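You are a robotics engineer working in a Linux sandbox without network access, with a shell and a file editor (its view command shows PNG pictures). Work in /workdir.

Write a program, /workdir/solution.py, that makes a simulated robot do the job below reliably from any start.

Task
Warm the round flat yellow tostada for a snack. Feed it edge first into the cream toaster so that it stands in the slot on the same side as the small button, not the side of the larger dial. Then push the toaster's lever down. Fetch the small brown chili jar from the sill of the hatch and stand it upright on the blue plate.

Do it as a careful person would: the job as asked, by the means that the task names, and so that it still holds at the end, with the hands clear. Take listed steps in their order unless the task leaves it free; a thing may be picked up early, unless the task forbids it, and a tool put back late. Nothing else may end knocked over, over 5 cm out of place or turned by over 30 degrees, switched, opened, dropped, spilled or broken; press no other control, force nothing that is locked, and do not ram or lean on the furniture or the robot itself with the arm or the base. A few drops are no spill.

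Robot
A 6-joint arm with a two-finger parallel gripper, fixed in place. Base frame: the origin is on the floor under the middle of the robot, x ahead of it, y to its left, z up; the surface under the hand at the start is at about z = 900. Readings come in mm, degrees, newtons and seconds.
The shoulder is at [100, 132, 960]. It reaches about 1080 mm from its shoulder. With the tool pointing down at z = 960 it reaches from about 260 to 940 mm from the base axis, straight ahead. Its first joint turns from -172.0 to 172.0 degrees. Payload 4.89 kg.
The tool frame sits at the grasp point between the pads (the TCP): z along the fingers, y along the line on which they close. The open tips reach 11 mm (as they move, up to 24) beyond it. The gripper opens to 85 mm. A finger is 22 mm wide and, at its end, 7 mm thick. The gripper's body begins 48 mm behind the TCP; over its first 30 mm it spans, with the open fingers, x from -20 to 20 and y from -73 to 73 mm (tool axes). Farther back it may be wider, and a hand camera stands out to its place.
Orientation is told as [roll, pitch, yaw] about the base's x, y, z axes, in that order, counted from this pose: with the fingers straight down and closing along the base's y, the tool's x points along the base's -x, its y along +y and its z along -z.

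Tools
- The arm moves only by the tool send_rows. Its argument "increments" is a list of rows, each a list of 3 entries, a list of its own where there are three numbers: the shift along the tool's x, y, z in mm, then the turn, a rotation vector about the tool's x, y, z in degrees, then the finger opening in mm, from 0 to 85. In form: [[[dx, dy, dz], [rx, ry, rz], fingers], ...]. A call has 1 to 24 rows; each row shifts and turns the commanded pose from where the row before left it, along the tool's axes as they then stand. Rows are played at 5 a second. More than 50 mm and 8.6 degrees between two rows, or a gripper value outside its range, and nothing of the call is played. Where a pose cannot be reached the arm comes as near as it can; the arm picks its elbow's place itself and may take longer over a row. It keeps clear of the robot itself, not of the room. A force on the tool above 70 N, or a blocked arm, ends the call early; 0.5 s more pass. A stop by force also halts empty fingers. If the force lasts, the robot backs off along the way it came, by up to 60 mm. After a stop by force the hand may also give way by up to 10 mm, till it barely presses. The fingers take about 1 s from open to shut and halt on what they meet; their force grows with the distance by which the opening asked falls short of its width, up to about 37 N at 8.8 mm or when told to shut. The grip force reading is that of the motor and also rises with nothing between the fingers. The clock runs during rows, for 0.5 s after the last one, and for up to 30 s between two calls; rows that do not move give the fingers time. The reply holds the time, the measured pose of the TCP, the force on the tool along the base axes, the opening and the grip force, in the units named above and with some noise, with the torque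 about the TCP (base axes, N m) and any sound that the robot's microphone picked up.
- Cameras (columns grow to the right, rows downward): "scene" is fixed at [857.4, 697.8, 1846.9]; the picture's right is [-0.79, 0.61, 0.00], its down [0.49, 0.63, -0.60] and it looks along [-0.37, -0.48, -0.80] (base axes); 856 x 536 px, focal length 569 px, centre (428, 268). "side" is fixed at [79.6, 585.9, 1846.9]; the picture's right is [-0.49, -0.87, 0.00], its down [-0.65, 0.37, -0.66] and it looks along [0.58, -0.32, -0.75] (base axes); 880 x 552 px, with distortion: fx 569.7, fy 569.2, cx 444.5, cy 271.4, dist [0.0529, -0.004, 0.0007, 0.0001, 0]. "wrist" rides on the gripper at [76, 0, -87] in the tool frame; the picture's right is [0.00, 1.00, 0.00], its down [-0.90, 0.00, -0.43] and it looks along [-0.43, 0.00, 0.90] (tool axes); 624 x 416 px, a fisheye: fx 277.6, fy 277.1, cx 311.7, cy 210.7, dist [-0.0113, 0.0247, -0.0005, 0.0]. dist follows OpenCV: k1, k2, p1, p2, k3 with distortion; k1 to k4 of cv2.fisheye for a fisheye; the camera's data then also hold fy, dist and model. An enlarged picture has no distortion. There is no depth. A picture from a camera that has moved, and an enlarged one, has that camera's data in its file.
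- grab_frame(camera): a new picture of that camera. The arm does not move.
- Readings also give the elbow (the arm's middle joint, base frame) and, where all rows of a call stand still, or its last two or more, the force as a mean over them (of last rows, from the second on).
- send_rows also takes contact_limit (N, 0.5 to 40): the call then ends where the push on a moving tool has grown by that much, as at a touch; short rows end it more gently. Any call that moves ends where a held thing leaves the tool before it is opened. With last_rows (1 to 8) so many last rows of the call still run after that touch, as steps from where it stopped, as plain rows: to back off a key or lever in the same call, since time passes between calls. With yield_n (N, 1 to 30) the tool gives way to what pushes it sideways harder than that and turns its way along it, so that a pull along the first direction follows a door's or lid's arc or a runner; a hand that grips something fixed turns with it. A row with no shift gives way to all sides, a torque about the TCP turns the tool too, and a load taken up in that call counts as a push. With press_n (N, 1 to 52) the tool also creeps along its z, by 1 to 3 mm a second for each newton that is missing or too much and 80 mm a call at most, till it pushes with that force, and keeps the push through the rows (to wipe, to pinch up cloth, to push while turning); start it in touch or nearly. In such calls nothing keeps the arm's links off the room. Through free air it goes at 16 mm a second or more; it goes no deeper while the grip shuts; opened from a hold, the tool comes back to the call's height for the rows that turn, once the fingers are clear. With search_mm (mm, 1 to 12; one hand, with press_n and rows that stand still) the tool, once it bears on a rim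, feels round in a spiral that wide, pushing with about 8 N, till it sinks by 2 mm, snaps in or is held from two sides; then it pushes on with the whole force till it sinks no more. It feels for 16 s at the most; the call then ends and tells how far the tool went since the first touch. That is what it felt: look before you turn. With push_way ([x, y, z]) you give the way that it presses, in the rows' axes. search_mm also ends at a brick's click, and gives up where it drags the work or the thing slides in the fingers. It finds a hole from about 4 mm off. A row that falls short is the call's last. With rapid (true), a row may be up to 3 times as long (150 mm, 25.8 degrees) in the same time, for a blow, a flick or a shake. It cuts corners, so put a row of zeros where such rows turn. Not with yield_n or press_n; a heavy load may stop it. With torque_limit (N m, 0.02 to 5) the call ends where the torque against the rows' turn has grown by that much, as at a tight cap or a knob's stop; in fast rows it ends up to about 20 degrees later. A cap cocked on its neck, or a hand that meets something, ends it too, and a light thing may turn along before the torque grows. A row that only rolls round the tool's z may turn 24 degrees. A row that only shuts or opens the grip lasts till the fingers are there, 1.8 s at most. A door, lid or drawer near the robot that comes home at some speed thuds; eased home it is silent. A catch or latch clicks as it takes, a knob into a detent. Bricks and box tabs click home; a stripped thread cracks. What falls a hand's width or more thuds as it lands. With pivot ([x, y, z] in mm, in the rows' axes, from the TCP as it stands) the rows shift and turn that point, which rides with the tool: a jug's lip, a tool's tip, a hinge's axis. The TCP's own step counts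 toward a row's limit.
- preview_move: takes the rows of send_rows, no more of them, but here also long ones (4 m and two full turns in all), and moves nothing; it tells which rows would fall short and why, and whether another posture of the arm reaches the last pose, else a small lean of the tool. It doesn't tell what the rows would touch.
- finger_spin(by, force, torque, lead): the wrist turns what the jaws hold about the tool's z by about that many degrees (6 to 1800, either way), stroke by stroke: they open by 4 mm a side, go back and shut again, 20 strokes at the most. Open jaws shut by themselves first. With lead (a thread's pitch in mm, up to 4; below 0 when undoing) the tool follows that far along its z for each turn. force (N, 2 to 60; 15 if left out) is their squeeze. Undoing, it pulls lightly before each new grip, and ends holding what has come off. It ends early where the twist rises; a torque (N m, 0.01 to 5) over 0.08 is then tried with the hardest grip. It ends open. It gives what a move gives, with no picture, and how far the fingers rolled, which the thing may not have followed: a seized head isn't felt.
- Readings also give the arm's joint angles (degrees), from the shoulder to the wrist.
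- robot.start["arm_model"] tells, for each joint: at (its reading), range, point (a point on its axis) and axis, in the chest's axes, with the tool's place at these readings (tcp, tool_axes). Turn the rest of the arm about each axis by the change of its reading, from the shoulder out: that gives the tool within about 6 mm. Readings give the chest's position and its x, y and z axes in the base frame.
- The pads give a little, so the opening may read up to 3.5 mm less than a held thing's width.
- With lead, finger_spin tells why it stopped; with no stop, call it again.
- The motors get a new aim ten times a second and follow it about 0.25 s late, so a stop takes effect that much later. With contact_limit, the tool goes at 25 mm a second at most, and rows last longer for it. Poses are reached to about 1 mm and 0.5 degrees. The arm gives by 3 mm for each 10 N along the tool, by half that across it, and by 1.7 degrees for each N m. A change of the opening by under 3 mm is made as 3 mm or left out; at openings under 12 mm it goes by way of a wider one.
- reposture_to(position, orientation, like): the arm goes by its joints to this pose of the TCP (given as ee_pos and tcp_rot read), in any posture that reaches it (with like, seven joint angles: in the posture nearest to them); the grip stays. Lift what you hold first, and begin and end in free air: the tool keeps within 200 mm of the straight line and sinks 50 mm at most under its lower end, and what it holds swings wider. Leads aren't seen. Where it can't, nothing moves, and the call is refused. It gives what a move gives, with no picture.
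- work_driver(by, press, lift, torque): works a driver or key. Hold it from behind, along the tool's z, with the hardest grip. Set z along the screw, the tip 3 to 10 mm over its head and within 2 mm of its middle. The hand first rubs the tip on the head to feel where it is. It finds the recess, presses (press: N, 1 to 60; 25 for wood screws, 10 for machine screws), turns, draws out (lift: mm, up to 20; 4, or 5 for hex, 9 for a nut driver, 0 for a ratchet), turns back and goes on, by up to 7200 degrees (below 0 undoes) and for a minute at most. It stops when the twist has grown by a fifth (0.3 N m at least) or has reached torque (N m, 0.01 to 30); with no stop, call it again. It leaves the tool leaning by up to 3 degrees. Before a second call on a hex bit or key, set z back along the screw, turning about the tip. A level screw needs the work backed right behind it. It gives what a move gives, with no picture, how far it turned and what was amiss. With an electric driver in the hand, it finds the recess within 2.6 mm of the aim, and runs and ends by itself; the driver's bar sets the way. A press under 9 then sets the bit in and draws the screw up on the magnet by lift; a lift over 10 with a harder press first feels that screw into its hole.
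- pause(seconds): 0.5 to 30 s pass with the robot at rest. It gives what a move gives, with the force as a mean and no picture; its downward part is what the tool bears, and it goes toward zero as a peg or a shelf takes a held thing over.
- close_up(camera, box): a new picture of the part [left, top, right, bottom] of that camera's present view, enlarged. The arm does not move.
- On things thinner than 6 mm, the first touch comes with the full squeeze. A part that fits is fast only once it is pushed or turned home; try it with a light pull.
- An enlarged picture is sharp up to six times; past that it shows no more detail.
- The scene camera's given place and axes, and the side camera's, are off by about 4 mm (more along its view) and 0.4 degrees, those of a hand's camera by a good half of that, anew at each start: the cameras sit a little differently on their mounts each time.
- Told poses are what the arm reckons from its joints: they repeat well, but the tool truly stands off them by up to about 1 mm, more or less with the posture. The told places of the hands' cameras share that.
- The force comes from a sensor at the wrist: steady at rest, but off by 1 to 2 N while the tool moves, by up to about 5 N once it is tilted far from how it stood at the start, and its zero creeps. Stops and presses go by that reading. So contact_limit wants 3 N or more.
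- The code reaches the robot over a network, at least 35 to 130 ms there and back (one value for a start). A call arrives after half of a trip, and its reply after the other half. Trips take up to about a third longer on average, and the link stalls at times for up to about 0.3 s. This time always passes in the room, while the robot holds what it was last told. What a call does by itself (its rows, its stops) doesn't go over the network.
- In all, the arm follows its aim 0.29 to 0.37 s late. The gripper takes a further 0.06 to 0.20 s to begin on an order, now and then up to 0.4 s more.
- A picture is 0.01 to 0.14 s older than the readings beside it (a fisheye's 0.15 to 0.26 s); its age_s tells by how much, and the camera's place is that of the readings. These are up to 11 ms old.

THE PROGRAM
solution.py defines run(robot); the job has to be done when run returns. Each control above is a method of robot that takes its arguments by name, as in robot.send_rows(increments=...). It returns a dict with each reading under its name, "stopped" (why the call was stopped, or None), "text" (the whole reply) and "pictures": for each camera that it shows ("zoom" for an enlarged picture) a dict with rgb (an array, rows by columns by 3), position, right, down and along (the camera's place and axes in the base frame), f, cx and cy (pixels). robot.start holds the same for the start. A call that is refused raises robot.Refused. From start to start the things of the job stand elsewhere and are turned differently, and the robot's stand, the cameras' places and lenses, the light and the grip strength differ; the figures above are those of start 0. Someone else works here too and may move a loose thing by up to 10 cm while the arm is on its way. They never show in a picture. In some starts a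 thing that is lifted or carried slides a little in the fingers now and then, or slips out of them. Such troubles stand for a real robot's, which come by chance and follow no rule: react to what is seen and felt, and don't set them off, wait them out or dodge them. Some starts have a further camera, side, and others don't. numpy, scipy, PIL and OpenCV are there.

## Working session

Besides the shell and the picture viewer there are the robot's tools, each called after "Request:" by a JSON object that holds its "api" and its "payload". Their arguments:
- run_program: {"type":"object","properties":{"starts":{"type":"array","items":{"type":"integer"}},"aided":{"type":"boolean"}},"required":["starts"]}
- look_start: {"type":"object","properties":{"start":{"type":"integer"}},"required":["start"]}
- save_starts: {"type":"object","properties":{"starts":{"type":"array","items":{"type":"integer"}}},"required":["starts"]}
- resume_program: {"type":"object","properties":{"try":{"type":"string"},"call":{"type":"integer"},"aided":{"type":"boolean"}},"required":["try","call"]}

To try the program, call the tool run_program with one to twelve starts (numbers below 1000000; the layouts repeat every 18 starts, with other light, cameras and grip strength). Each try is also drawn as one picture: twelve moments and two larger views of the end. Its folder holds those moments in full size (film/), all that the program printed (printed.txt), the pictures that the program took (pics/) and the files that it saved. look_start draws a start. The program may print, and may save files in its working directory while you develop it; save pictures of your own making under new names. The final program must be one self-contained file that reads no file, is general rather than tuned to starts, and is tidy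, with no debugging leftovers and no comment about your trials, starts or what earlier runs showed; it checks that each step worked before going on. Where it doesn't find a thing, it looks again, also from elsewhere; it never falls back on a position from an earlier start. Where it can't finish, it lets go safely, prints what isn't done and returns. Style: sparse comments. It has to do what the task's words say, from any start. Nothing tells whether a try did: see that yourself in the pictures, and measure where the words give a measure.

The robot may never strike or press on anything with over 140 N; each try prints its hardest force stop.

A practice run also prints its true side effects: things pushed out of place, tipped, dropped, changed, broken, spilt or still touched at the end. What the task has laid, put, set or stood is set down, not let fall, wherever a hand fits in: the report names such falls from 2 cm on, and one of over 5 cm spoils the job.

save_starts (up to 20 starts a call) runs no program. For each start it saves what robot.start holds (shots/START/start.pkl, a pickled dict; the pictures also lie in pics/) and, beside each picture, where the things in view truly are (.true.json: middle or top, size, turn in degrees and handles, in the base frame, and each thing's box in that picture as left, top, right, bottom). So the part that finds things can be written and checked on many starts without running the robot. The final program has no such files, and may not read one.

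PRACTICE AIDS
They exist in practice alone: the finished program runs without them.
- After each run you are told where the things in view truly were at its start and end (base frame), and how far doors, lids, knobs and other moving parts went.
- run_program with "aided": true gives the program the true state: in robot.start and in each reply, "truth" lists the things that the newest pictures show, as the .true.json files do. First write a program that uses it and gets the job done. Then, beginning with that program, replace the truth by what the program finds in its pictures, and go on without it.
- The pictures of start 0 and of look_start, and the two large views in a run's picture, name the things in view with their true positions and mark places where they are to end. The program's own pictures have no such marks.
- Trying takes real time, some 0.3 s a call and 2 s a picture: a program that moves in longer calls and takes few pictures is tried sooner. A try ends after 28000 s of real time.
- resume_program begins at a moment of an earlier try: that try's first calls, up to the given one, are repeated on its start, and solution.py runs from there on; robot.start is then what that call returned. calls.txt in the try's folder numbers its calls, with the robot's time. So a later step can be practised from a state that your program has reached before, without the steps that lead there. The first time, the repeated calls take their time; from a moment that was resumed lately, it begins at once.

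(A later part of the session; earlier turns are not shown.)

```bash
cd /workdir && cat dev/job.py
```

```text
class Toaster:
    def __init__(self, centre, axis):
        self.centre, self.axis, self.side = centre, axis, np.cross(UP, axis)
        self.lever = self.at(-LEVER_OUT, 0, -LEVER_DROP)
        self.slot_side = None

    def at(self, along, across, up):
        return self.centre + along * self.axis + across * self.side + up * UP


class Job:
    def __init__(self, robot):
        self.robot = robot
        self.arm = Arm(robot)
        self.kin = self.arm.kin
        self.mount = np.zeros(6)
        self.solids = {}
        self.load, self.taken_at = NO_LOAD, None
        self.views = []
        self.toaster = self.edge = self.tostada = self.plate = None
        self.jar = self.around = self.jar_grasp = None
        self.in_hand = None
        self.set_aside = []

    # Moving

    def distance(self, points):
        return np.min([solid(points) for solid in self.solids.values()] + [points[..., 2] - COUNTER + 200], axis=0)

    def room(self, postures):
        tool = np.vstack([hand_balls(round(self.arm.gap)), self.load])
        return spare(self.distance, np.vstack([arm_balls(self.kin, q, tool) for q in postures]))

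    def posture(self, p, R):
        q = self.kin.inverse(p, R)
        if q is None:
            raise Failed("a pose is out of reach")
        return q

    def in_reach(self, p, R):
        q = self.kin.inverse(p, R)
        return q is not None and q[2] > 10

    def must(self, done):
        if not done:
            raise Failed(self.arm.reply["stopped"])

    def go(self, goal, pace=42.0):
        """Moves by the joints, by way of raised postures where the direct way lacks room."""
        start = self.arm.q
        enough = min(30, self.room([start]), self.room([goal])) - 3
        best = (-np.inf, None)
        for first, last in ((0, 0), (8, 0), (0, 8), (8, 8), (16, 16), (28, 28)):
            legs = list(itertools.pairwise([start, raised(start, first), raised(goal, last), goal]))
            legs = [(a, b) for a, b in legs if np.any(a != b)]
            room = min([self.room(np.linspace(a, b, 20)) for a, b in legs], default=enough)
            best = max(best, (room, legs), key=lambda b: b[0])
            if room >= enough:
                break
        for _, q in best[1]:
            self.must(self.arm.swing(q, pace))

    def go_straight(self, goal, pace):
        """Like go, but keeps the tool on a straight line where reach and room allow."""
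        path = self.arm.straight(*self.kin.forward(goal)[:2])
        postures = [self.kin.inverse(*path(share)) for share in np.linspace(0, 1, 24)]
        if all(q is not None for q in postures) and abs(np.diff(postures, axis=0)).max() < 15 and self.room(postures) > 12:
            self.must(self.arm.follow(path, pace))
        else:
            self.go(goal, pace)

    def line(self, p, R=None, pace=42.0):
        self.must(self.arm.line(p, R, pace))

    def touch_down(self, depth, R=None, limit=3):
        """Lowers the tool until it meets something; False if it met nothing."""
        met = not self.arm.line(self.arm.p - depth * UP, R, pace=3, contact_limit=limit)
        if met and "force" not in self.arm.reply["stopped"]:
            self.must(False)
        return met

    def holds(self):
        return len(self.load) > 0 and self.arm.gap > 2.5 and self.arm.reply["gripper_force"] > 5

    def grip(self, widths, load):
        self.arm.fingers(0)
        if not widths[0] < self.arm.gap < widths[1]:
            self.arm.fingers(min(widths[1] + 20, 85))
            raise Failed("the fingers did not close on it")
        self.load, self.taken_at = load, self.arm.q

    def release(self, opening):
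        self.arm.fingers(opening)
        self.load = NO_LOAD

    def above(self, q, height):
        return raised(q, np.degrees(height / np.linalg.norm((self.kin.forward(q)[0] - self.kin.base)[:2])))

    def lifted(self, q, height):
        """The posture raised straight up where the reach allows."""
        p, R, _ = self.kin.forward(q)
        return self.posture(p + height * UP, R) if self.in_reach(p + height * UP, R) else self.above(q, height)

    def withdraw(self):
        """Takes the hand up and clear."""
        arm = self.arm
        arm.rest(3)
        if not self.holds():
            self.load = NO_LOAD
            if arm.R[2, 2] > -0.2:
                arm.line(arm.p - 60 * arm.R[:, 2], pace=20)
        for _ in range(6):
            if arm.p[2] < COUNTER + 380 and arm.q[1] > -30:
                arm.swing(self.above(arm.q, 140), pace=30)

    def let_go(self):
        """Returns whatever is still held to where it was taken, or else sets it down below."""
        arm = self.arm
        if self.holds():
            with contextlib.suppress(Failed):
                self.go(self.above(self.taken_at, 110), pace=30)
                self.must(arm.swing(self.above(self.taken_at, 20), pace=15))
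            arm.line(at_height(arm.p, COUNTER), pace=4, contact_limit=4)
            self.release(min(arm.gap + 22, 85))
            self.withdraw()

    def attempt(self, step, tries=4):
        """Runs a step until it works, looking afresh each time. Returns the last trouble, or None."""
        troubles = []
        while len(troubles) < tries and sum(isinstance(trouble, Missing) for trouble in troubles) < 2:
            try:
                return step()
            except (Failed, self.robot.Refused) as error:
                troubles.append(error)
            self.views, self.jar_grasp = [], None
            self.withdraw()
        self.let_go()
        return str(troubles[-1])

    # Looking

    def look(self):
        self.arm.rest(1)
        return View(self.robot.grab_frame(camera="wrist")["pictures"]["wrist"]).remount(self.mount)

    def look_from(self, eye, target, down_hint):
        for twist in (0, -30, 30, -60, 60):
            q = self.kin.inverse(*aim(eye, target, turn(UP, twist) @ down_hint))
            if q is not None:
                self.go(q)
                return self.look()
        raise Failed("a viewpoint is out of reach")

    def look_out(self, bearing, eye_reach, target_reach, twist):
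        outward = turn(UP, bearing) @ AHEAD
        return self.look_from(at_height(self.kin.base + eye_reach * outward, COUNTER + 600),
                              at_height(self.kin.base + target_reach * outward, COUNTER), turn(UP, twist) @ outward)

    def fixed_views(self):
        names = [name for name in self.robot.start["pictures"] if name != "wrist"]
        return [View(self.robot.grab_frame(camera=name)["pictures"][name]) for name in names]

    def look_round(self):
        views = [View(self.robot.start["pictures"]["wrist"])]
        views += [self.look_out(*station) for station in
                  ((-12, 420, 640, 90), (0, 320, 680, 0), (14, 480, 560, -90), (-4, 640, 600, -150),
                   (30, 620, 850, -150), (52, 620, 850, -150))]
        self.mount = fit_mount(views)
        self.views = [view.remount(self.mount) for view in views]

    def search(self, find, name):
        """Applies find to the pictures at hand, then to new ones from around the robot."""
        for bearing in (None, 0, 25, -25, 50, -50, 75):
            if bearing is not None:
                self.views = self.views[-6:] + [self.look_out(bearing - 8, 380, 680, 0), self.look_out(bearing + 8, 600, 780, -150)]
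            found = find(self.views) if self.views else None
            if found is not None:
                return found
        raise Missing(f"{name} is not seen")

    def search_disc(self, radius, height, tint, name):
        def agreed(views):
            middle = at_height(self.kin.base + 550 * AHEAD, COUNTER + height)
            found = [disc for view in views if (disc := find_disc(view, middle, 600, radius, tint)) is not None]
            groups = [[other for other in found if np.linalg.norm(other - disc) < 15] for disc in found[::-1]]
            return next((np.mean(group, axis=0) for group in groups if len(group) > 1), None)
        return self.search(agreed, name)

    def search_tostada(self):
        self.tostada = self.search_disc(TOSTADA_RADIUS, TOSTADA_THICKNESS, yellowness, "the tostada")

    def search_plate(self):
        self.plate = self.search_disc(PLATE_RADIUS, PLATE_HEIGHT, blueness, "the blue plate")

    # The toaster

    def look_at_slots(self, toaster):
        return self.look_from(toaster.at(-190, 0, 220), toaster.centre, toaster.axis)

    def look_at_controls(self, toaster):
        return self.look_from(toaster.at(-350, 0, 110), toaster.at(-120, 0, -110), toaster.axis)

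    def study_toaster(self):
        def spot(views):
            middle = at_height(self.kin.base + 600 * AHEAD, COUNTER + TOASTER_HEIGHT)
            score, centre, axis = max((spot_toaster(view, middle, 600) for view in views), key=lambda s: s[0])
            return Toaster(centre, axis * np.sign(axis @ (centre - self.kin.base))) if score > 1.5 else None

        toaster = self.search(spot, "the toaster")
        score, centre, axis = fit_cover(self.look_at_slots(toaster), toaster.centre, toaster.axis)
        if score < 0.4:
            raise Failed("the toaster's slots are not seen")
        toaster = Toaster(centre, axis)
        self.solids["toaster"] = box(toaster.at(-10, 0, -95), axis, (150, 85, 95))
        view = self.look_at_controls(toaster)
        left, right = (mark_radius(view, toaster, sign) for sign in (1, -1))
        if min(left, right) < 3 or max(left, right) < 1.3 * min(left, right):
            raise Failed("the button and the dial cannot be told apart")
        toaster.slot_side = 1 if left < right else -1
        self.toaster = toaster

    def push_lever(self):
        arm, toaster = self.arm, self.toaster
        R = frame(leaning(toaster.axis, 25), -toaster.axis)
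        touch = toaster.lever - toaster.axis - fingertip(0) * R[:, 2] + 5 * UP
        arm.opening = 0.0
        self.go(self.posture(touch + 40 * UP - 10 * toaster.axis, R))
        self.line(touch + 12 * UP, R)
        arm.settle(touch + 12 * UP, R)
        bottom = touch - LEVER_TRAVEL * UP
        for _ in range(3):
            arm.line(bottom - 8 * UP, R, pace=5, contact_limit=15)
            if arm.p[2] < bottom[2] + 1.5:
                break
        self.line(at_height(bottom, arm.p[2] + 25) - 12 * toaster.axis, R, pace=15)
        self.line(touch - 70 * toaster.axis + 30 * UP, R)
        if not lever_is_down(self.look_at_controls(toaster), toaster):
            raise Failed("the lever did not stay down")

    # The tostada

    def study_edge(self):
        inward = self.toaster.axis
        for back in (240, 330, 420):
            eye = at_height(self.tostada - back * inward, COUNTER + 330)
            view = self.look_from(eye, at_height(eye + 200 * inward, COUNTER), inward)
            self.edge = find_edge(view, at_height(self.tostada - back / 2 * inward, COUNTER), inward, back / 2)
            if self.edge is not None:
                point, inward = self.edge
                self.solids["counter"] = box(at_height(point + 1000 * inward, 0), inward, (1000, 2000, COUNTER + PLATE_HEIGHT))
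                return
        raise Failed("the counter's edge is not seen")

    def side_grasp(self, centre):
        """A level tool orientation that reaches a tostada at the edge, well away from the wrist's dead point."""
        for skew, flip in itertools.product((12, 0, 20, -12, 28), (1, -1)):
            z = turn(UP, skew) @ self.edge[1]
            R = frame(z, flip * np.cross(UP, z))
            postures = [self.kin.inverse(centre + offset, R) for offset in (-45 * z, -130 * z, 110 * UP - 130 * z, 110 * UP + 40 * z)]
            if all(q is not None and abs(q[4] - 90) < 70 for q in postures):
                return R
        return None

    def overhang_spot(self):
        point, inward = self.edge
        nearest = self.tostada + ((point - self.tostada) @ inward + 14) * inward
        for shift in sorted(range(-240, 241, 20), key=abs):
            spot = nearest + shift * np.cross(UP, inward)
            from_plate = np.linalg.norm((np.linspace(self.tostada, spot) - self.plate)[:, :2], axis=1)
            clear = from_plate.min() > min(from_plate[0] - 3, PLATE_RADIUS + TOSTADA_RADIUS + 5)
            if clear and np.linalg.norm((spot - self.kin.base)[:2]) > 340 and self.side_grasp(spot) is not None:
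                return spot
        raise Failed("no part of the counter's edge is in reach")

    def slide_to_edge(self):
        """Draws the tostada along with the fingertips until it juts out over the edge."""
        arm, inward = self.arm, self.edge[1]
        R = frame(leaning(inward, 22), -inward)
        tcp_from_tip = 4 * UP - fingertip(0) * R[:, 2]
        arm.opening = 0.0
        spot = self.overhang_spot()
        self.go(self.posture(self.tostada + 18 * inward + tcp_from_tip + 120 * UP, R))
        for _ in range(16):
            seen = find_disc(self.look(), self.tostada, 130, TOSTADA_RADIUS, yellowness)
            if seen is None:
                self.line(arm.p + 150 * UP - 40 * inward, R)
                seen = find_disc(self.look(), self.tostada, 200, TOSTADA_RADIUS, yellowness)
            if seen is None:
                raise Failed("the tostada is no longer seen")
            if np.linalg.norm(seen - self.tostada) > 40:
                self.tostada = seen
                spot = self.overhang_spot()
            self.tostada = seen
            way = spot - seen
            if abs(way @ inward) < 3.5 and np.linalg.norm(way) < 25:
                return
            hover = seen + 18 * inward + tcp_from_tip + 45 * UP
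            if np.linalg.norm(hover - arm.p) > 30:
                self.line(hover, R)
                continue
            self.line(hover - 35 * UP, R, pace=20)
            if not self.touch_down(22, R):
                raise Failed("the tostada is not felt")
            self.must(arm.line(arm.p + way * min(1, 90 / np.linalg.norm(way)), R, pace=4.5,
                               press_n=5, push_way=(R.T @ -UP).tolist()))
            self.tostada = at_height(arm.p - tcp_from_tip - 18 * inward, seen[2])
            self.line(arm.p + 45 * UP, R, pace=25)
        raise Failed("the tostada does not follow the fingers")

    def pick_tostada(self):
        arm, (point, inward) = self.arm, self.edge
        centre = self.tostada - 2 * UP
        R = self.side_grasp(centre)
        if R is None:
            raise Failed("the tostada cannot be reached from the side")
        z = R[:, 2]
        short = ((centre - point) @ inward + 7 + 11 * abs(R[:, 0] @ inward)) / (z @ inward)
        pinch = centre - (short + fingertip(0)) * z
        self.line(arm.p + 60 * UP - 60 * inward)
        arm.opening = 26.0
        self.go(self.posture(centre - 130 * z + 110 * UP, R))
        self.line(pinch - 55 * z, R)
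        arm.settle(pinch - 55 * z, R)
        self.must(arm.line(pinch, R, pace=5, contact_limit=5))
        arm.settle(pinch, R)
        self.grip((2.5, 9), rod((0, 0, 45), (0, 0, 55), TOSTADA_RADIUS))
        self.line(pinch + 18 * UP, R, pace=8)
        self.line(pinch + 110 * UP + 85 * z, R, pace=25)
        self.in_hand = np.array([0, 0, short + fingertip(0)])

    def feed_tostada(self):
        arm, toaster, held = self.arm, self.toaster, self.in_hand
        slot = toaster.at(-2, toaster.slot_side * SLOT_OFFSET, 0)
        over = slot + (TOSTADA_RADIUS + 30) * UP
        ways = [frame(leaning(toaster.axis, 22), flip * toaster.axis) for flip in (1, -1)]
        ways = [(q, R) for R in ways if (q := self.kin.inverse(over - 290 * toaster.axis - R @ held, R)) is not None]
        if not ways:
            raise Failed("the slot is out of reach")
        q, R = min(ways, key=lambda way: abs(way[0] - arm.q).max())
        self.go(q, pace=35)
        self.line(over - R @ held, R, pace=35)
        arm.settle(over - R @ held, R)
        slid = slid_across(self.look(), arm.p + R @ held, R)
        if abs(slid) > 4:
            held = held + [slid, 0, 0]
            self.line(over - R @ held, R, pace=10)
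        seated = slot + (TOSTADA_RADIUS - SLOT_DEPTH + 1) * UP - R @ held
        self.touch_down(arm.p[2] - seated[2], R, limit=4)
        if not self.holds() or arm.p[2] > seated[2] + 35:
            self.line(over - R @ held, R, pace=15)
            self.toaster = None
            raise Failed("the tostada does not go into the slot")
        self.release(20)
        self.line(arm.p - 75 * R[:, 2], R, pace=15)

    def load_toaster(self):
        if self.toaster is None:
            self.study_toaster()
        if not self.holds():
            if self.in_hand is not None and in_slot(self.look_at_slots(self.toaster), self.toaster):
                return
            self.search_tostada()
            self.search_plate()
            if self.edge is None:
                self.study_edge()
            self.slide_to_edge()
            self.pick_tostada()
        self.feed_tostada()
        self.arm.opening = 85.0
        if not in_slot(self.look_at_slots(self.toaster), self.toaster):
            raise Failed("the tostada is not seen in its slot")

    # The jar

    def look_down_on(self, point, out=0, across=0):
        outward = unit(at_height(point - self.kin.base, 0))
        reach = np.clip((point - self.kin.base) @ outward - 130, 420, 730) + out
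        eye = at_height(self.kin.base + reach * outward + across * np.cross(UP, outward), point[2] + 380)
        self.arm.opening = JAR_OPENING
        return self.look_from(eye, eye + 0.2 * outward - UP, turn(UP, -32) @ -outward)

    def survey(self):
        """Finds the jar and maps what stands around it."""
        lowest = COUNTER + (10 if "sill" in self.solids else 120)

        def plausible(point):
            return lowest < point[2] < COUNTER + 450 and np.linalg.norm((point - self.kin.base)[:2]) < 1100

        near = self.jar.cap if self.jar else self.search(lambda views: find_cap(views + self.fixed_views(), plausible), "the jar")
        self.jar = self.around = None
        views = [self.look_down_on(near, *offset) for offset in ((-70, -50), (0, -80), (0, 0), (0, 80), (-70, 50))]
        cap = find_cap(views, lambda point: np.linalg.norm(point - near) < 200)
        if cap is None:
            raise Failed("the jar is not seen from above")
        cloud = point_cloud(views, hand_mask(views[0], JAR_OPENING))
        self.jar = pose_jar(views, cloud, cap)
        self.around = Surroundings(cloud, self.jar)
        self.solids["sill" if cap[2] > COUNTER + 120 else "things on the counter"] = self.around.distance

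    def locate_jar(self):
        """One look from above will do while the jar is still standing within the map."""
        seen = self.around and self.jar.upright and jar_near(self.look_down_on(self.jar.cap), self.jar, 140)
        if seen:
            self.jar = seen
        else:
            self.survey()

    def shifted(self):
        return sum((shift for _, shift in self.set_aside), np.zeros(3))

    def make_room(self):
        """Plans the jar's grasp; a bottle that stands in its way is set aside first."""
        jar, around = self.jar, self.around
        poses = upright_pinches(self.kin, jar.top, (34, 42), 70, JAR_OPENING) if jar.upright else lying_pinches(jar)
        pinches = Pinches(self.kin, poses, 2 * JAR_RADIUS, around.level + (16 if jar.upright else 3))
        rest = spare(around.to_rest, pinches.balls)

        def best_after(shift):
            return pinches.best(np.minimum(rest, spare(around.to_bottle, pinches.balls - [*shift, 0])))

        grasp, room = best_after(np.zeros(3))
        while room < 8 and around.bottle is not None and len(self.set_aside) < 4:
            options = []
            for shift in around.bottle_shifts(jar):
                gained = best_after(shift)[1]
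                far = np.linalg.norm(self.shifted() + shift) > SMALL_SHIFT
                if gained > room + 4:
                    options.append((min(gained, 14) + gained / 50 - 5 * far - np.linalg.norm(shift) / 50, shift))
            if not self.move_bottle([shift for _, shift in sorted(options, key=lambda option: -option[0])]):
                break
            grasp, room = best_after(np.zeros(3))
        if room < -6:
            self.around = None
            raise Failed("there is no room for the hand at the jar")
        self.jar_grasp = grasp

    def move_bottle(self, shifts):
        """Moves the bottle by the first of these shifts that the arm can make. False if there is none."""
        around, top = self.around, self.around.bottle
        pinches = Pinches(self.kin, upright_pinches(self.kin, top, (22,), 35, BOTTLE_OPENING), 30, top[2] - 38)
        here = spare(around.to_rest, pinches.balls)
        poses = [self.kin.forward(q)[:2] for q in pinches.postures]
        for shift in shifts:
            room = np.minimum(here, spare(around.to_rest, pinches.balls + [*shift, 0]))
            for k in np.argsort(pinches.handicaps - np.minimum(room, 22)):
                p, R = poses[k]
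                if room[k] > 5 and all(self.in_reach(p + 6 * UP + way, R) for way in (0, shift)):
                    self.carry_low(pinches.postures[k], shift)
                    self.set_aside.append((self.posture(p + shift, R), shift))
                    around.bottle = top + shift
                    return True
        return False

    def carry_low(self, q, shift):
        """Takes the bottle at posture q and shifts it, just clear of the sill all the way."""
        arm = self.arm
        p, R, _ = self.kin.forward(q)
        arm.opening = BOTTLE_OPENING
        self.go(self.above(q, 110))
        self.must(arm.swing(self.above(q, 38), pace=25))
        self.must(arm.swing(q, pace=5, contact_limit=5))
        self.grip((15, 45), rod((0, 0, 0), (0, 0, 1), 5))
        try:
            self.line(p + 5 * UP, R, pace=5)
            self.line(p + shift + 5 * UP, R, pace=10)
            if not (self.touch_down(14, R) and self.holds()):
                raise Failed("the bottle is not felt on the sill")
        except Failed:
            arm.line(arm.p - 10 * UP, R, pace=3, contact_limit=3)
            raise
        finally:
            self.release(BOTTLE_OPENING)
        self.must(arm.swing(self.above(arm.q, 110), pace=25))

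    def prepare_jar(self):
        self.locate_jar()
        self.make_room()

    def reach_over_jar(self):
        """Brings the open fingers just over the jar, following it if it is no longer where it was."""
        arm = self.arm
        for _ in range(3):
            if self.jar_grasp is None:
                self.prepare_jar()
            (q, arm.opening), self.jar_grasp = self.jar_grasp, None
            self.go(self.above(q, 160))
            self.must(arm.swing(self.above(q, 50), pace=30))
            seen = jar_near(self.look(), self.jar, 14)
            if seen:
                p, R, _ = self.kin.forward(q)
                shift = (seen.cap - self.jar.cap) / 2
                self.jar = Jar(self.jar.cap + shift, seen.axis)
                return self.posture(p + shift, R) if self.in_reach(p + shift, R) else q
            self.must(arm.swing(self.above(q, 160), pace=35))
        raise Failed("the jar is not between the fingers")

    def close_on_jar(self, q):
        arm, jar = self.arm, self.jar
        if not arm.swing(q, pace=5, contact_limit=5):
            if arm.p[2] > self.kin.forward(q)[0][2] + 6:
                self.around = None
                raise Failed("the hand meets something beside the jar")
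            self.must(arm.swing(self.above(arm.q, 5), pace=5))
        p, R = arm.p, arm.R
        if not jar.upright:
            # The closing pads turn a lying jar parallel to themselves.
            axis = unit(np.cross(R[:, 1], UP))
            axis *= np.sign(axis @ jar.axis)
            jar = Jar(jar.middle + (JAR_HEIGHT - CAP_HEIGHT) / 2 * axis, axis)
        self.grip((40, 50), rod(R.T @ (jar.cap - p), R.T @ (jar.foot + 5 * jar.axis - p), JAR_RADIUS + 3))
        self.in_hand = jar, p, R

    def pick_jar(self):
        """Lifts the jar; one that then hangs by the fingertips is set back and taken again."""
        arm = self.arm
        q, opening = self.reach_over_jar(), arm.opening
        for _ in range(3):
            self.close_on_jar(q)
            self.must(arm.swing(self.lifted(arm.q, 65), pace=9))
            jar, p, R = self.in_hand
            turned = arm.R @ R.T
            if slid_down(self.look(), Jar(arm.p + turned @ (jar.cap - p), turned @ jar.axis)) < 17:
                return
            arm.swing(q, pace=5, contact_limit=3)
            self.release(opening)
        raise Failed("the jar keeps sliding in the fingers")

    def carry_off(self):
        """Keeps the jar low over the sill until the counter is near, rather than crossing the open floor."""
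        arm, around = self.arm, self.around
        spot = at_height(around.spot_between(arm.p, self.plate), arm.p[2])
        goals = [self.posture(spot, R) for yaw in (0, -30, 30, -60, 60) if self.in_reach(spot, R := turn(UP, yaw) @ arm.R)]
        self.jar = self.around = None
        for rise, goal in itertools.product(range(0, 151, 25), goals if around.level > COUNTER + 120 else ()):
            start, end = self.lifted(arm.q, rise), self.lifted(goal, rise)
            room = np.array([self.room([q]) for q in np.linspace(start, end, 24)])
            if abs(end - start).max() < 100 and np.all(room > np.minimum(room[0] - 1 + np.arange(24), 13)):
                return self.must((rise == 0 or arm.swing(start, pace=25)) and arm.swing(end, pace=30))
        self.must(arm.swing(self.above(arm.q, 120), pace=30))

    def over_plate(self):
        """Plans the set-down: upright, or lying for a new grasp if the hand cannot stand it up."""
        jar, p, held = self.in_hand
        stood = Rotation.align_vectors([UP], [jar.axis])[0].as_matrix() @ held
        for R, underside in ((stood, held.T @ (jar.foot - p)), (held, held.T @ (jar.rests_on - p))):
            options = []
            for yaw in range(0, 360, 10):
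                turned = turn(UP, yaw) @ R
                down = at_height(self.plate, COUNTER + PLATE_FLOOR) - turned @ underside
                postures = [self.kin.inverse(down + offset, turned) for offset in (0, 40 * UP, 60 * UP - 170 * turned[:, 2])]
                if all(q is not None and abs(q[4] - 90) < 55 and q[2] < 140 for q in postures):
                    balls = arm_balls(self.kin, postures[0], hand_balls(JAR_OPENING))
                    beyond = balls[np.linalg.norm((balls[:, :3] - self.plate)[:, :2], axis=1) > 60]
                    if spare(self.distance, beyond) > 0:
                        options.append((abs(postures[2] - self.arm.q).max() - 5 * min(spare(self.distance, beyond), 20),
                                        postures[2], turned))
            if options:
                return *min(options, key=lambda option: option[0])[1:], underside
        raise Failed("the plate is out of reach")

    def plate_seen(self):
        plate = find_disc(self.look(), self.plate, 150, PLATE_RADIUS, blueness, least=0.25)
        moved = plate is None or np.linalg.norm(plate - self.plate) > 15
        self.plate = plate
        return plate is not None and not moved

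    def place_jar(self):
        arm = self.arm
        for _ in range(4):
            if self.plate is None:
                self.search_plate()
            q, R, underside = self.over_plate()
            self.go_straight(q, pace=35)
            if self.plate_seen():
                self.line(at_height(self.plate, COUNTER + PLATE_FLOOR + 45) - R @ underside, R, pace=30)
                if self.plate_seen():
                    break
                self.line(arm.p + 100 * UP, R, pace=30)
            self.views = []
        else:
            raise Failed("the plate is not under the jar")
        if not self.touch_down(58, R):
            raise Failed("the plate is not felt")
        self.release(JAR_OPENING)
        self.jar, self.around = Jar(at_height(self.plate, COUNTER + PLATE_FLOOR + JAR_HEIGHT - CAP_HEIGHT / 2)), None
        self.line(arm.p + 50 * UP - 30 * R[:, 2], R, pace=20)
        self.go(q)

    def serve_jar(self):
        if self.plate is None:
            self.search_plate()
        if not self.holds():
            if self.jar_grasp is None:
                self.locate_jar()
                if self.jar.upright and np.linalg.norm(self.jar.foot - self.plate) < 45:
                    return
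                self.make_room()
            self.pick_jar()
            self.carry_off()
        self.place_jar()
        if not jar_near(self.look(), self.jar, 30):
            raise Failed("the jar is not seen standing on the plate")

    def tidy_up(self):
        while np.linalg.norm(self.shifted()) > SMALL_SHIFT:
            q, shift = self.set_aside[-1]
            self.carry_low(q, -shift)
            self.set_aside.pop()


def run(robot):
    job = Job(robot)
    job.attempt(job.look_round)
    troubles = {"the tostada is not in the toaster": job.attempt(job.load_toaster)}
    # The slow part of fetching the jar comes first, so that the job ends while the toaster still runs.
    job.attempt(job.prepare_jar, tries=2)
    troubles["the lever is not down"] = "the toaster is not loaded" if any(troubles.values()) else job.attempt(job.push_lever)
    troubles["the jar is not on the plate"] = job.attempt(job.serve_jar, tries=7)
    troubles["the bottle is not back in its place"] = job.attempt(job.tidy_up, tries=2)
    job.withdraw()
    for what, why in troubles.items():
        if why:
            print(f"Not done: {what} ({why}).")
```

```bash
cd /workdir && cat dev/head.py dev/geom.py dev/aim.py dev/motion.py dev/see.py
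```

```text
"""Toasts the tostada and stands the chili jar on the blue plate. Millimetres, degrees and newtons; base frame."""
import contextlib
import copy
import functools
import itertools

import cv2
import numpy as np
from scipy import ndimage, optimize, spatial
from scipy.spatial.transform import Rotation

AHEAD, LEFT, UP = np.eye(3)
TOOL_DOWN = np.diag([-1.0, 1.0, -1.0])
CAM_AT = np.array([76.0, 0, -87])
CAM_AXES = np.array([[0, 1, 0], [-0.9018, 0, -0.4321], [-0.4321, 0, 0.9018]])

COUNTER, WORKTOP_THICKNESS = 900.0, 35.0
TOSTADA_RADIUS, TOSTADA_THICKNESS = 58.0, 5.0
PLATE_RADIUS, PLATE_HEIGHT, PLATE_FLOOR = 110.0, 24.0, 5.0
JAR_RADIUS, JAR_HEIGHT, CAP_HEIGHT = 23.0, 75.0, 17.0
TOASTER_HEIGHT, TOASTER_FACE, COVER = 190.0, 133.0, (91.0, 52.0)
SLOT_OFFSET, SLOT_DEPTH = 28.0, 70.0
LEVER_OUT, LEVER_DROP, LEVER_TRAVEL = 149.0, 27.0, 76.0
JAR_OPENING, BOTTLE_OPENING, SMALL_SHIFT = 68.0, 64.0, 42.0
NO_LOAD = np.zeros((0, 4))


class Failed(Exception):
    pass


class Missing(Failed):
    pass


def unit(v):
    v = np.asarray(v, float)
    return v / np.linalg.norm(v, axis=-1, keepdims=True)


def turn(axis, degrees):
    return Rotation.from_rotvec(unit(axis) * np.radians(degrees)).as_matrix()


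def frame(z, x_hint):
    z = unit(z)
    y = unit(np.cross(z, x_hint))
    return np.column_stack([np.cross(y, z), y, z])


def angle_between(A, B):
    return np.degrees(np.arccos(np.clip((np.trace(A.T @ B) - 1) / 2, -1, 1)))


def at_height(p, z):
    return np.array([p[0], p[1], z], float)


def leaning(heading, degrees):
    """Straight down, tipped toward a level heading."""
    return np.sin(np.radians(degrees)) * heading - np.cos(np.radians(degrees)) * UP


class View:
    def __init__(self, picture):
        self.rgb = np.asarray(picture["rgb"])
        self.pos = np.array(picture["position"], float)
        self.axes = unit([picture["right"], picture["down"], picture["along"]])
        self.f = np.array([picture["f"], picture.get("fy") or picture["f"]], float)
        self.c = np.array([picture["cx"], picture["cy"]], float)
        self.model = picture.get("model")
        self.dist = np.array(picture["dist"], float) if self.model else None

    def remount(self, mount):
        self.pos = self.pos + mount[:3] @ self.axes
        self.axes = Rotation.from_rotvec(mount[3:], degrees=True).as_matrix().T @ self.axes
        return self

    def project(self, points):
        p = (np.asarray(points, float) - self.pos) @ self.axes.T
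        x, y, z = p[..., 0], p[..., 1], p[..., 2]
        if self.model == "fisheye":
            r = np.maximum(np.hypot(x, y), 1e-9)
            t = np.arctan2(r, z)
            s = t * np.polyval([*self.dist[::-1], 1], t * t) / r
            x, y = x * s, y * s
        else:
            z = np.maximum(z, 1e-3)
            x, y = x / z, y / z
            if self.model:
                k1, k2, p1, p2, k3 = self.dist
                r2 = np.minimum(x * x + y * y, 2.0)
                s = np.polyval([k3, k2, k1, 1], r2)
                x, y = (x * s + 2 * p1 * x * y + p2 * (r2 + 2 * x * x),
                        y * s + p1 * (r2 + 2 * y * y) + 2 * p2 * x * y)
        return np.stack([x, y], -1) * self.f + self.c

    def rays(self, pixels):
        m = (np.asarray(pixels, float) - self.c) / self.f
        if self.model == "fisheye":
            r = np.maximum(np.linalg.norm(m, axis=-1, keepdims=True), 1e-9)
            t = r.copy()
            for _ in range(10):
                t = r / np.polyval([*self.dist[::-1], 1], t * t)
            d = np.concatenate([m / r * np.sin(t), np.cos(t)], -1)
        else:
            if self.model:
                m = cv2.undistortPoints(m.reshape(-1, 1, 2), np.eye(3), self.dist).reshape(m.shape)
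            d = unit(np.concatenate([m, np.ones_like(m[..., :1])], -1))
        return d @ self.axes

    def on_level(self, pixels, z):
        d = self.rays(pixels)
        return self.pos + d * ((z - self.pos[2]) / np.minimum(d[..., 2:], -1e-3))

    def sample(self, points, image=None):
        px = self.project(points).astype(np.float32)
        return cv2.remap(self.rgb if image is None else image, px[..., 0], px[..., 1], cv2.INTER_LINEAR)


class Kinematics:
    def __init__(self, start):
        m = start["arm_model"]
        real = [i for i, a in enumerate(m["axis"]) if any(a)]
        chest = np.array(start["chest position"], float)
        self.real = real
        self.q0 = np.array(m["at"], float)[real]
        self.limits = np.array(m["range"], float)[real]
        self.points = np.array(m["point"], float)[real] + chest
        self.axes = unit(np.array(m["axis"], float)[real])
        self.tcp = np.array(m["tcp"], float) + chest
        self.tool = Rotation.from_matrix(np.array(m["tool_axes"], float).T).as_matrix()
        side = self.axes[1]
        flat = self.points - np.outer((self.points - self.points[0]) @ side, side)
        self.base = self.points[0]
        self.upper = np.linalg.norm(flat[2] - flat[1])
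        self.fore = np.linalg.norm(flat[3] - flat[2])
        self.offset = (self.points[4] - self.base) @ side
        self.link = (self.points[4] - self.tcp) @ self.axes[4]
        self.hand = (self.tcp - self.points[4]) @ self.axes[5]
        self.zero = np.zeros(6)
        self.zero = self.q0 - self.inverse(self.tcp, self.tool, -1e9)

    def forward(self, q):
        R, t, joints = np.eye(3), np.zeros(3), []
        for point, axis, angle in zip(self.points, self.axes, q - self.q0):
            joints.append(R @ point + t)
            step = turn(axis, angle)
            t = t + R @ (point - step @ point)
            R = R @ step
        return R @ self.tcp + t, R @ self.tool, np.array(joints)

    def inverse(self, p, R, margin=4.0):
        z = R[:, 2]
        w = p - self.hand * z - self.base
        rho = np.hypot(w[0], w[1])
        if rho < self.offset + 20:
            return None
        q1 = np.arctan2(w[1], w[0]) - np.arcsin(self.offset / rho)
        out = np.array([np.cos(q1), np.sin(q1), 0])
        side = np.array([-out[1], out[0], 0])
        n = unit(np.cross(side, z))
        w = w + self.link * n
        r, h = w @ out, w[2]
        c = (r * r + h * h - self.upper ** 2 - self.fore ** 2) / (2 * self.upper * self.fore)
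        if abs(c) >= 1:
            return None
        q3 = np.arccos(c)
        q2 = np.arctan2(r, h) - np.arctan2(self.fore * np.sin(q3), self.upper + self.fore * c)
        q4 = q2 + q3 + np.arctan2(-n[2], -n @ out)
        q5 = np.arccos(z @ side)
        q6 = np.arctan2(-n @ R[:, 1], n @ R[:, 0])
        q = np.degrees([q1, q2, q3, q4, q5, q6]) + self.zero
        middle = self.limits.mean(1)
        q = (q - middle + 180) % 360 - 180 + middle
        if np.any(q < self.limits[:, 0] + margin) or np.any(q > self.limits[:, 1] - margin):
            return None
        return q


def aim(eye, target, down_hint):
    """The tool pose that puts the hand camera at eye, looking at target."""
    along = unit(np.asarray(target, float) - eye)
    right = unit(np.cross(down_hint, along))
    R = np.column_stack([right, np.cross(along, right), along]) @ CAM_AXES
    return eye - R @ CAM_AT, R


class Arm:
    def __init__(self, robot):
        self.robot = robot
        self.kin = Kinematics(robot.start)
        self.opening = 85.0
        self.note(robot.start)

    def note(self, reply):
        self.reply = reply
        self.p = np.array(reply["ee_pos"], float)
        self.R = Rotation.from_euler("xyz", reply["tcp_rot"], degrees=True).as_matrix() @ TOOL_DOWN
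        self.q = np.array(reply["joint angles"], float)[self.kin.real]
        self.force = np.array(reply["force"], float)
        self.gap = float(reply["finger_gap"])
        return reply

    def play(self, poses, **options):
        p, R, rows = self.p, self.R, []
        for p1, R1 in poses:
            spin = Rotation.from_matrix(R.T @ R1).as_rotvec(degrees=True)
            rows.append([(R.T @ (p1 - p)).tolist(), spin.tolist(), self.opening])
            p, R = p1, R1
        return not self.note(self.robot.send_rows(increments=rows, **options))["stopped"]

    def follow(self, path, pace=42.0, **options):
        """Runs along path(0..1) with gentle ends, at up to pace mm a row. False if stopped."""
        shares = np.linspace(0, 1, 41)
        poses = [path(t) for t in shares]
        steps = [max(np.linalg.norm(b[0] - a[0]), 5.5 * angle_between(a[1], b[1]), 1e-3)
                 for a, b in zip(poses, poses[1:])]
        length = np.cumsum([0] + steps)
        parts = int(length[-1] / pace / 21) + 1
        count = int(length[-1] / pace / parts) + 3
        speeds = np.minimum(np.minimum(np.arange(1, count + 1), np.arange(count, 0, -1)), 3)
        for part in range(parts):
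            marks = (part + np.cumsum(speeds) / speeds.sum()) / parts * length[-1]
            if not self.play([path(t) for t in np.interp(marks, length, shares)], **options):
                return False
        return True

    def straight(self, p, R):
        p0, R0 = self.p, self.R
        spin = Rotation.from_matrix(R @ R0.T).as_rotvec()
        return lambda t: (p0 + (p - p0) * t, Rotation.from_rotvec(spin * t).as_matrix() @ R0)

    def line(self, p, R=None, pace=42.0, **options):
        return self.follow(self.straight(p, self.R if R is None else R), pace, **options)

    def swing(self, q, pace=42.0, **options):
        q0 = self.q
        return self.follow(lambda t: self.kin.forward(q0 + (q - q0) * t)[:2], pace, **options)

    def settle(self, p, R):
        for _ in range(3):
            if np.linalg.norm(p - self.p) < 0.7 and angle_between(R, self.R) < 0.4:
                break
            self.line(p, R, pace=10)

    def rest(self, rows=2):
        self.play([(self.p, self.R)] * rows)

    def fingers(self, opening):
        self.opening = float(opening)
        self.rest(1)


def tones(rgb):
    return np.log(np.asarray(rgb, np.float32) + 10)


def brightness(rgb):
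    return tones(rgb).mean(-1)


def yellowness(rgb):
    t = tones(rgb)
    return 1.4 * t[..., 0] - t[..., 2]


def blueness(rgb):
    t = tones(rgb)
    return t[..., 2] - t[..., 0]


def redness(rgb):
    t = tones(rgb)
    return t[..., 0] - t[..., 1] - np.maximum(t[..., 1] - t[..., 2], 0)


def grid(origin, a, b, a_values, b_values):
    return origin + a_values[:, None, None] * a + b_values[None, :, None] * b


def level_grid(centre, half, step):
    values = np.arange(-half, half + step / 2, step)
    return grid(centre, AHEAD, LEFT, values, values)


def summits(score, count, spacing):
    peaks = np.argwhere((score == ndimage.maximum_filter(score, spacing)) & (score > 0))
    return sorted(map(tuple, peaks), key=lambda p: -score[p])[:count]


def fit_rim(view, centre, radius, tint, least):
    angles = np.radians(np.arange(0, 360, 4))
    spokes = np.column_stack([np.cos(angles), np.sin(angles), 0 * angles])
    for slack in (14, 6):
        radii = radius + np.arange(-slack, slack, 0.5)
        profile = tint(view.sample(centre + spokes[:, None] * radii[:, None]))
        fall = -ndimage.gaussian_filter1d(profile, 2.5, axis=1, order=1, mode="nearest")
        rim = (centre + spokes * radii[fall.argmax(1), None])[fall.max(1) > 0.012, :2]
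        if len(rim) < least * len(angles):
            return None
        fit = optimize.least_squares(lambda x: np.linalg.norm(rim - x[:2], axis=1) - x[2],
                                     [*centre[:2], radius], loss="cauchy", f_scale=1.0)
        centre = at_height(fit.x, centre[2])
    share = np.sum(abs(fit.fun) < 1 + radius / 70) / len(angles)
    return (share, centre) if share > least and abs(fit.x[2] / radius - 1) < 0.06 else None


def find_disc(view, near, half, radius, tint, least=0.55):
    """The middle of a level disc of that tint, of whose rim at least the given share shows."""
    step = radius / 14
    points = level_grid(near, half + 1.4 * radius, step)
    shade = np.clip(tint(view.sample(points)), *np.percentile(tint(view.rgb), [50, 100]))
    r = np.hypot(*np.mgrid[-19:20, -19:20]) / 14
    inside, around = r < 0.93, (r > 1.07) & (r < 1.35)
    score = cv2.filter2D(shade.astype(np.float32), -1, inside / inside.sum() - around / around.sum())
    score[np.linalg.norm(points - near, axis=-1) > half] = 0
    fits = [fit_rim(view, points[p], radius, tint, least) for p in summits(score - 0.08, 6, 15)]
    fits = [f for f in fits if f]
    return max(fits, key=lambda f: f[0])[1] if fits else None


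def spot_toaster(view, near, half):
    step = 5.0
    values = np.arange(-half, half, step)
    best = (0.0, None, None)
    for yaw in range(0, 180, 5):
        axis = turn(UP, yaw) @ AHEAD
        points = grid(near, axis, np.cross(UP, axis), values, values)
        light = brightness(view.sample(points))

        def patch(length, width, along, across):
            mean = cv2.blur(light, (round(width / step), round(length / step)))
            return np.roll(mean, (-round(along / step), -round(across / step)), (0, 1))

        shell = [patch(55, 5, a, s * (COVER[1] + 9)) for s in (1, -1) for a in (-55, 0, 55)]
        shell += [patch(5, 65, s * (COVER[0] + 12), 0) for s in (1, -1)]
        slots = [patch(45, 15, a, s * SLOT_OFFSET) for s in (1, -1) for a in (-45, 0, 45)]
        score = (np.min(shell, 0) + np.mean(shell, 0) - np.max(slots, 0) - np.mean(slots, 0)) / 2
        k = np.unravel_index(score.argmax(), score.shape)
        if score[k] > best[0]:
            best = (score[k], points[k], axis)
    return best


def fit_cover(view, centre, axis):
    """Fits the outline of the toaster's metal cover and of its two slots."""
    side = np.cross(UP, axis)
    tone = view.sample(grid(centre, axis, side, np.arange(-140.0, 141), np.arange(-100.0, 101)), tones(view.rgb))
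    along, across = np.linspace(-75, 75, 30), np.linspace(-45, 45, 30)
    long_lines = np.array([(a, s * b) for s in (1, -1) for b in (COVER[1], SLOT_OFFSET + 13, SLOT_OFFSET - 13) for a in along])
    short_lines = np.array([(s * a, b) for s in (1, -1) for a in (COVER[0], COVER[0] - 9) for b in across])
    shell = np.array([(a, s * (COVER[1] + 6)) for s in (1, -1) for a in along] + [(s * (COVER[0] + 7), b) for s in (1, -1) for b in across])

    def mismatch(x, slopes):
        def mean(image, points):
            return ndimage.map_coordinates(image, (points @ turn(UP, x[2])[:2, :2].T + x[:2] + [140, 100]).T, order=1).mean()
        return mean(np.maximum(*slopes), shell) - mean(slopes[0], short_lines) / 2 - mean(slopes[1], long_lines)

    x = None
    for blur in (2.5, 1.2):
        slopes = [np.tanh(4 * blur * np.linalg.norm(ndimage.gaussian_filter(tone, (blur, blur, 0), order), axis=2))
                  for order in ((1, 0, 0), (0, 1, 0))]
        if x is None:
            x = min(itertools.product(range(-24, 25, 4), range(-18, 19, 3), range(-8, 9, 2)), key=lambda x: mismatch(np.array(x), slopes))
        fit = optimize.minimize(mismatch, x, (slopes,), "Nelder-Mead", options=dict(initial_simplex=x + blur * np.eye(4, 3), xatol=0.1, fatol=1e-3))
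        x = fit.x
    return -fit.fun, centre + x[0] * axis + x[1] * side, turn(UP, x[2]) @ axis


def mark_radius(view, toaster, sign):
    """The radius of the dark control low on one half of the toaster's face."""
    points = grid(at_height(toaster.at(-TOASTER_FACE, 0, 0), COUNTER), UP, sign * toaster.side,
                  np.arange(0.0, 100), np.arange(-60.0, 61))
    light = tones(view.sample(points))[..., 0]
    return ndimage.distance_transform_edt(light < np.percentile(light, 60) - 0.7)[22:60, 75:110].max()


def lever_is_down(view, toaster):
    def light(drop):
        points = grid(toaster.lever - (drop + 5) * UP, toaster.axis, toaster.side, np.arange(-4.0, 5), np.r_[-13.0:-5, 6.0:14])
        return np.median(brightness(view.sample(points)))
    return light(LEVER_TRAVEL) < light(LEVER_TRAVEL / 2) - 0.4


def in_slot(view, toaster):
    """Whether a yellow streak runs along the chosen slot and none along the other."""
    def streak(side):
        points = grid(toaster.at(0, side * SLOT_OFFSET, 12), toaster.axis, toaster.side, np.arange(-40.0, 41, 2), np.arange(-20.0, 21))
        return np.median(ndimage.uniform_filter(-blueness(view.sample(points)), (5, 2)).max(1))
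    return streak(toaster.slot_side) - streak(-toaster.slot_side) > 0.22


def slid_across(view, centre, R):
    """How far the held tostada lies off centre along the tool's x, by where its rim ends in the picture."""
    xs = np.arange(15.0, 100)
    yellow = -blueness(view.sample(grid(centre, R[:, 0], R[:, 1], xs, np.arange(-8.0, 9))))
    streak = ndimage.uniform_filter(yellow, 3)[:, 6:11].max(1) - yellow[:, [0, 1, -2, -1]].mean(1)
    return np.clip(xs[np.cumsum(streak - np.median(streak[:20]) / 2).argmax()] - TOSTADA_RADIUS, -25, 25)


def find_edge(view, near, inward, span):
    offsets = np.arange(-span, span, 1.0)
    best = None
    for yaw in np.arange(-30, 30.1, 0.5):
        normal = turn(UP, yaw) @ inward
        points = grid(near, normal, np.cross(UP, normal), offsets, np.arange(-170, 171, 4.0))
        rgb = view.sample(points)
        rise = ndimage.gaussian_filter1d(tones(rgb)[..., 0], 1.5, axis=0, order=1)
        rise[ndimage.minimum_filter1d(rgb.max(-1), 9, axis=0) == 0] = 0
        score = np.median(rise, axis=1)
        if best is None or score.max() > best[0]:
            best = (score.max(), near + offsets[score.argmax()] * normal, normal)
    score, point, normal = best
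    outside = (point - view.pos) @ normal
    if score < 0.08 or outside < 5:
        return None
    return point + normal * outside * WORKTOP_THICKNESS / (view.pos[2] - point[2]), normal


class Jar:
    """The middle of the jar's cap, and its axis from the foot to the cap."""

    def __init__(self, cap, axis=UP):
        self.cap, self.axis, self.upright = cap, axis, axis[2] > 0.5
        self.top = cap + CAP_HEIGHT / 2 * axis
        self.foot = self.top - JAR_HEIGHT * axis
        self.middle = (self.top + self.foot) / 2
        self.rests_on = self.foot if self.upright else self.middle - JAR_RADIUS * UP

    def cap_rims(self, scale=1.0):
        across = frame(self.axis, np.ones(3))[:, 0]
        ring = JAR_RADIUS * Rotation.from_rotvec(np.outer(range(0, 360, 10), self.axis), degrees=True).apply(across)
        return self.cap + scale * np.array([ring + s * CAP_HEIGHT / 2 * self.axis for s in (1, -1)])

    def beside(self, points):
        spine = np.linspace(self.cap, self.foot + 10 * self.axis, 5)
        return spatial.distance.cdist(points[:, :2], spine[:, :2]).min(1) - JAR_RADIUS


def outline(pixels):
    """Middle and mean radius of the convex hull."""
    m = cv2.moments(cv2.convexHull(np.float32(pixels).reshape(-1, 2)))
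    return np.array([m["m10"], m["m01"]]) / m["m00"], np.sqrt(m["m00"] / np.pi)


def red_mask(view):
    return np.uint8(redness(cv2.GaussianBlur(view.rgb, (0, 0), 0.7)) > 0.35)


def red_spots(view):
    for contour in cv2.findContours(red_mask(view), cv2.RETR_EXTERNAL, cv2.CHAIN_APPROX_NONE)[0]:
        if cv2.contourArea(contour) > max(30, 0.25 * np.ptp(contour, axis=0).max() ** 2):
            pixel, radius = outline(contour)
            yield pixel, radius + 0.3


def brown_share(view, jar):
    sideways = unit(np.cross(jar.axis, jar.cap - view.pos))
    t = tones(view.sample(grid(jar.foot, jar.axis, sideways, np.arange(4.0, 48, 3), np.arange(-15.0, 16, 3))))
    warm, warmer = t[..., 0] - t[..., 1], t[..., 1] - t[..., 2]
    return np.mean((warm > 0.12) & (warm < 0.7) & (warmer > 0.05) & (warmer < 0.7))


def crossing(origins, rays):
    across = np.eye(3) - rays[:, :, None] * rays[:, None]
    return np.linalg.solve(across.sum(0), np.einsum("nij,nj->i", across, origins))


def find_cap(views, within):
    """The middle of the jar's cap: where most views agree on a red patch of its size, best beside a brown body."""
    spots = [(k, view.pos, view.rays(pixel), radius / view.f[0])
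             for k, view in enumerate(views) for pixel, radius in red_spots(view)]
    if len(spots) < 2:
        return None
    owners, origins, rays, sizes = map(np.array, zip(*spots))
    best = (0, None)
    for pair in map(list, itertools.combinations(range(len(spots)), 2)):
        if owners[pair[0]] == owners[pair[1]] or abs(rays[pair[0]] @ rays[pair[1]]) > np.cos(np.radians(8)):
            continue
        point = crossing(origins[pair], rays[pair])
        distance = np.sum((point - origins) * rays, 1)
        miss = np.linalg.norm(origins + distance[:, None] * rays - point, axis=1)
        size = sizes * distance / JAR_RADIUS
        agree = (miss < 2 + distance / 60) & (size > 0.42) & (size < 1.2)
        if agree[pair].all() and within(point):
            point = crossing(origins[agree], rays[agree])
            poses = [Jar(point)] + [Jar(point, turn(UP, yaw) @ AHEAD) for yaw in range(0, 360, 45)]
            brown = max(np.mean([brown_share(views[k], jar) for k in owners[agree]]) for jar in poses)
            score = np.minimum(size[agree], 0.9).sum() + 3 * brown
            best = max(best, (score, point), key=lambda b: b[0])
    return best[1]


def pose_jar(views, cloud, cap):
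    """Upright or on its side, by how far the surface lies under the cap."""
    heights = cloud[np.linalg.norm((cloud - cap)[:, :2], axis=1) < 110, 2]
    low, high = (heights[abs(heights - level) < 12] for level in (Jar(cap).foot[2], cap[2] - JAR_RADIUS - 3))
    if 4 * len(low) >= len(high):
        return Jar(cap)
    lying = [Jar(at_height(cap, np.median(high) + JAR_RADIUS), turn(UP, yaw) @ AHEAD) for yaw in range(0, 360, 5)]
    fits = [np.mean([brown_share(view, jar) + 2 * np.mean(redness(view.sample(jar.cap_rims(0.9))) > 0.35) for view in views])
            for jar in lying]
    return lying[ndimage.gaussian_filter1d(fits, 2, mode="wrap").argmax()]


def fit_cap(view, jar, shifts):
    """How well the cap's outline parts red from other colours at the best of these shifts, and the jar shifted so."""
    hull = cv2.convexHull(np.float32(view.project(jar.cap_rims())).reshape(-1, 2))[:, 0]
    hull = np.vstack([hull, hull[:1]])
    run = np.cumsum(np.linalg.norm(np.diff(hull, axis=0, prepend=hull[:1]), axis=1))
    pixels = np.column_stack([np.interp(np.arange(40) / 40 * run[-1], run, column) for column in hull.T])
    distance = np.linalg.norm(jar.cap - view.pos)
    rim = view.pos + distance * view.rays(pixels)
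    step = unit(rim - jar.cap) * (1.2 + distance / 200)
    red = np.clip(redness(cv2.GaussianBlur(view.rgb, (0, 0), 1.0)), 0.1, 0.8)
    inside, outside = (view.sample(rim + way * step + shifts[:, None], red) for way in (-1, 1))
    scores = np.tanh((inside - outside) / 0.4).mean(1) - (shifts[:, 2] / 25) ** 2
    return scores.max(), Jar(jar.cap + at_height(shifts[scores.argmax()], 0), jar.axis)


def jar_near(view, jar, within):
    """The jar in one picture, if it is within that distance of its place and at the same height."""
    def shifts(half, step, heights):
        return np.vstack([level_grid(z * UP, half, step).reshape(-1, 3) for z in heights])
    _, seen = fit_cap(view, jar, shifts(within + 6, 2 + within / 70, (-4, 0, 4)))
    score, seen = fit_cap(view, seen, shifts(6, 1, range(-6, 7, 2)))
    return seen if score > (0.55 if jar.upright else 0.4) and np.linalg.norm(seen.cap - jar.cap) < within else None


def slid_down(view, jar):
    """How far under its expected place the held jar's cap shows."""
    red = red_mask(view)

    def overlap(drop):
        hull = cv2.convexHull(np.int32(view.project(jar.cap_rims() - drop * UP)).reshape(-1, 2))
        return np.sum(red[cv2.fillConvexPoly(np.zeros_like(red), hull, 1) > 0] - 0.4)
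    return max(range(-10, 46, 2), key=overlap)
```

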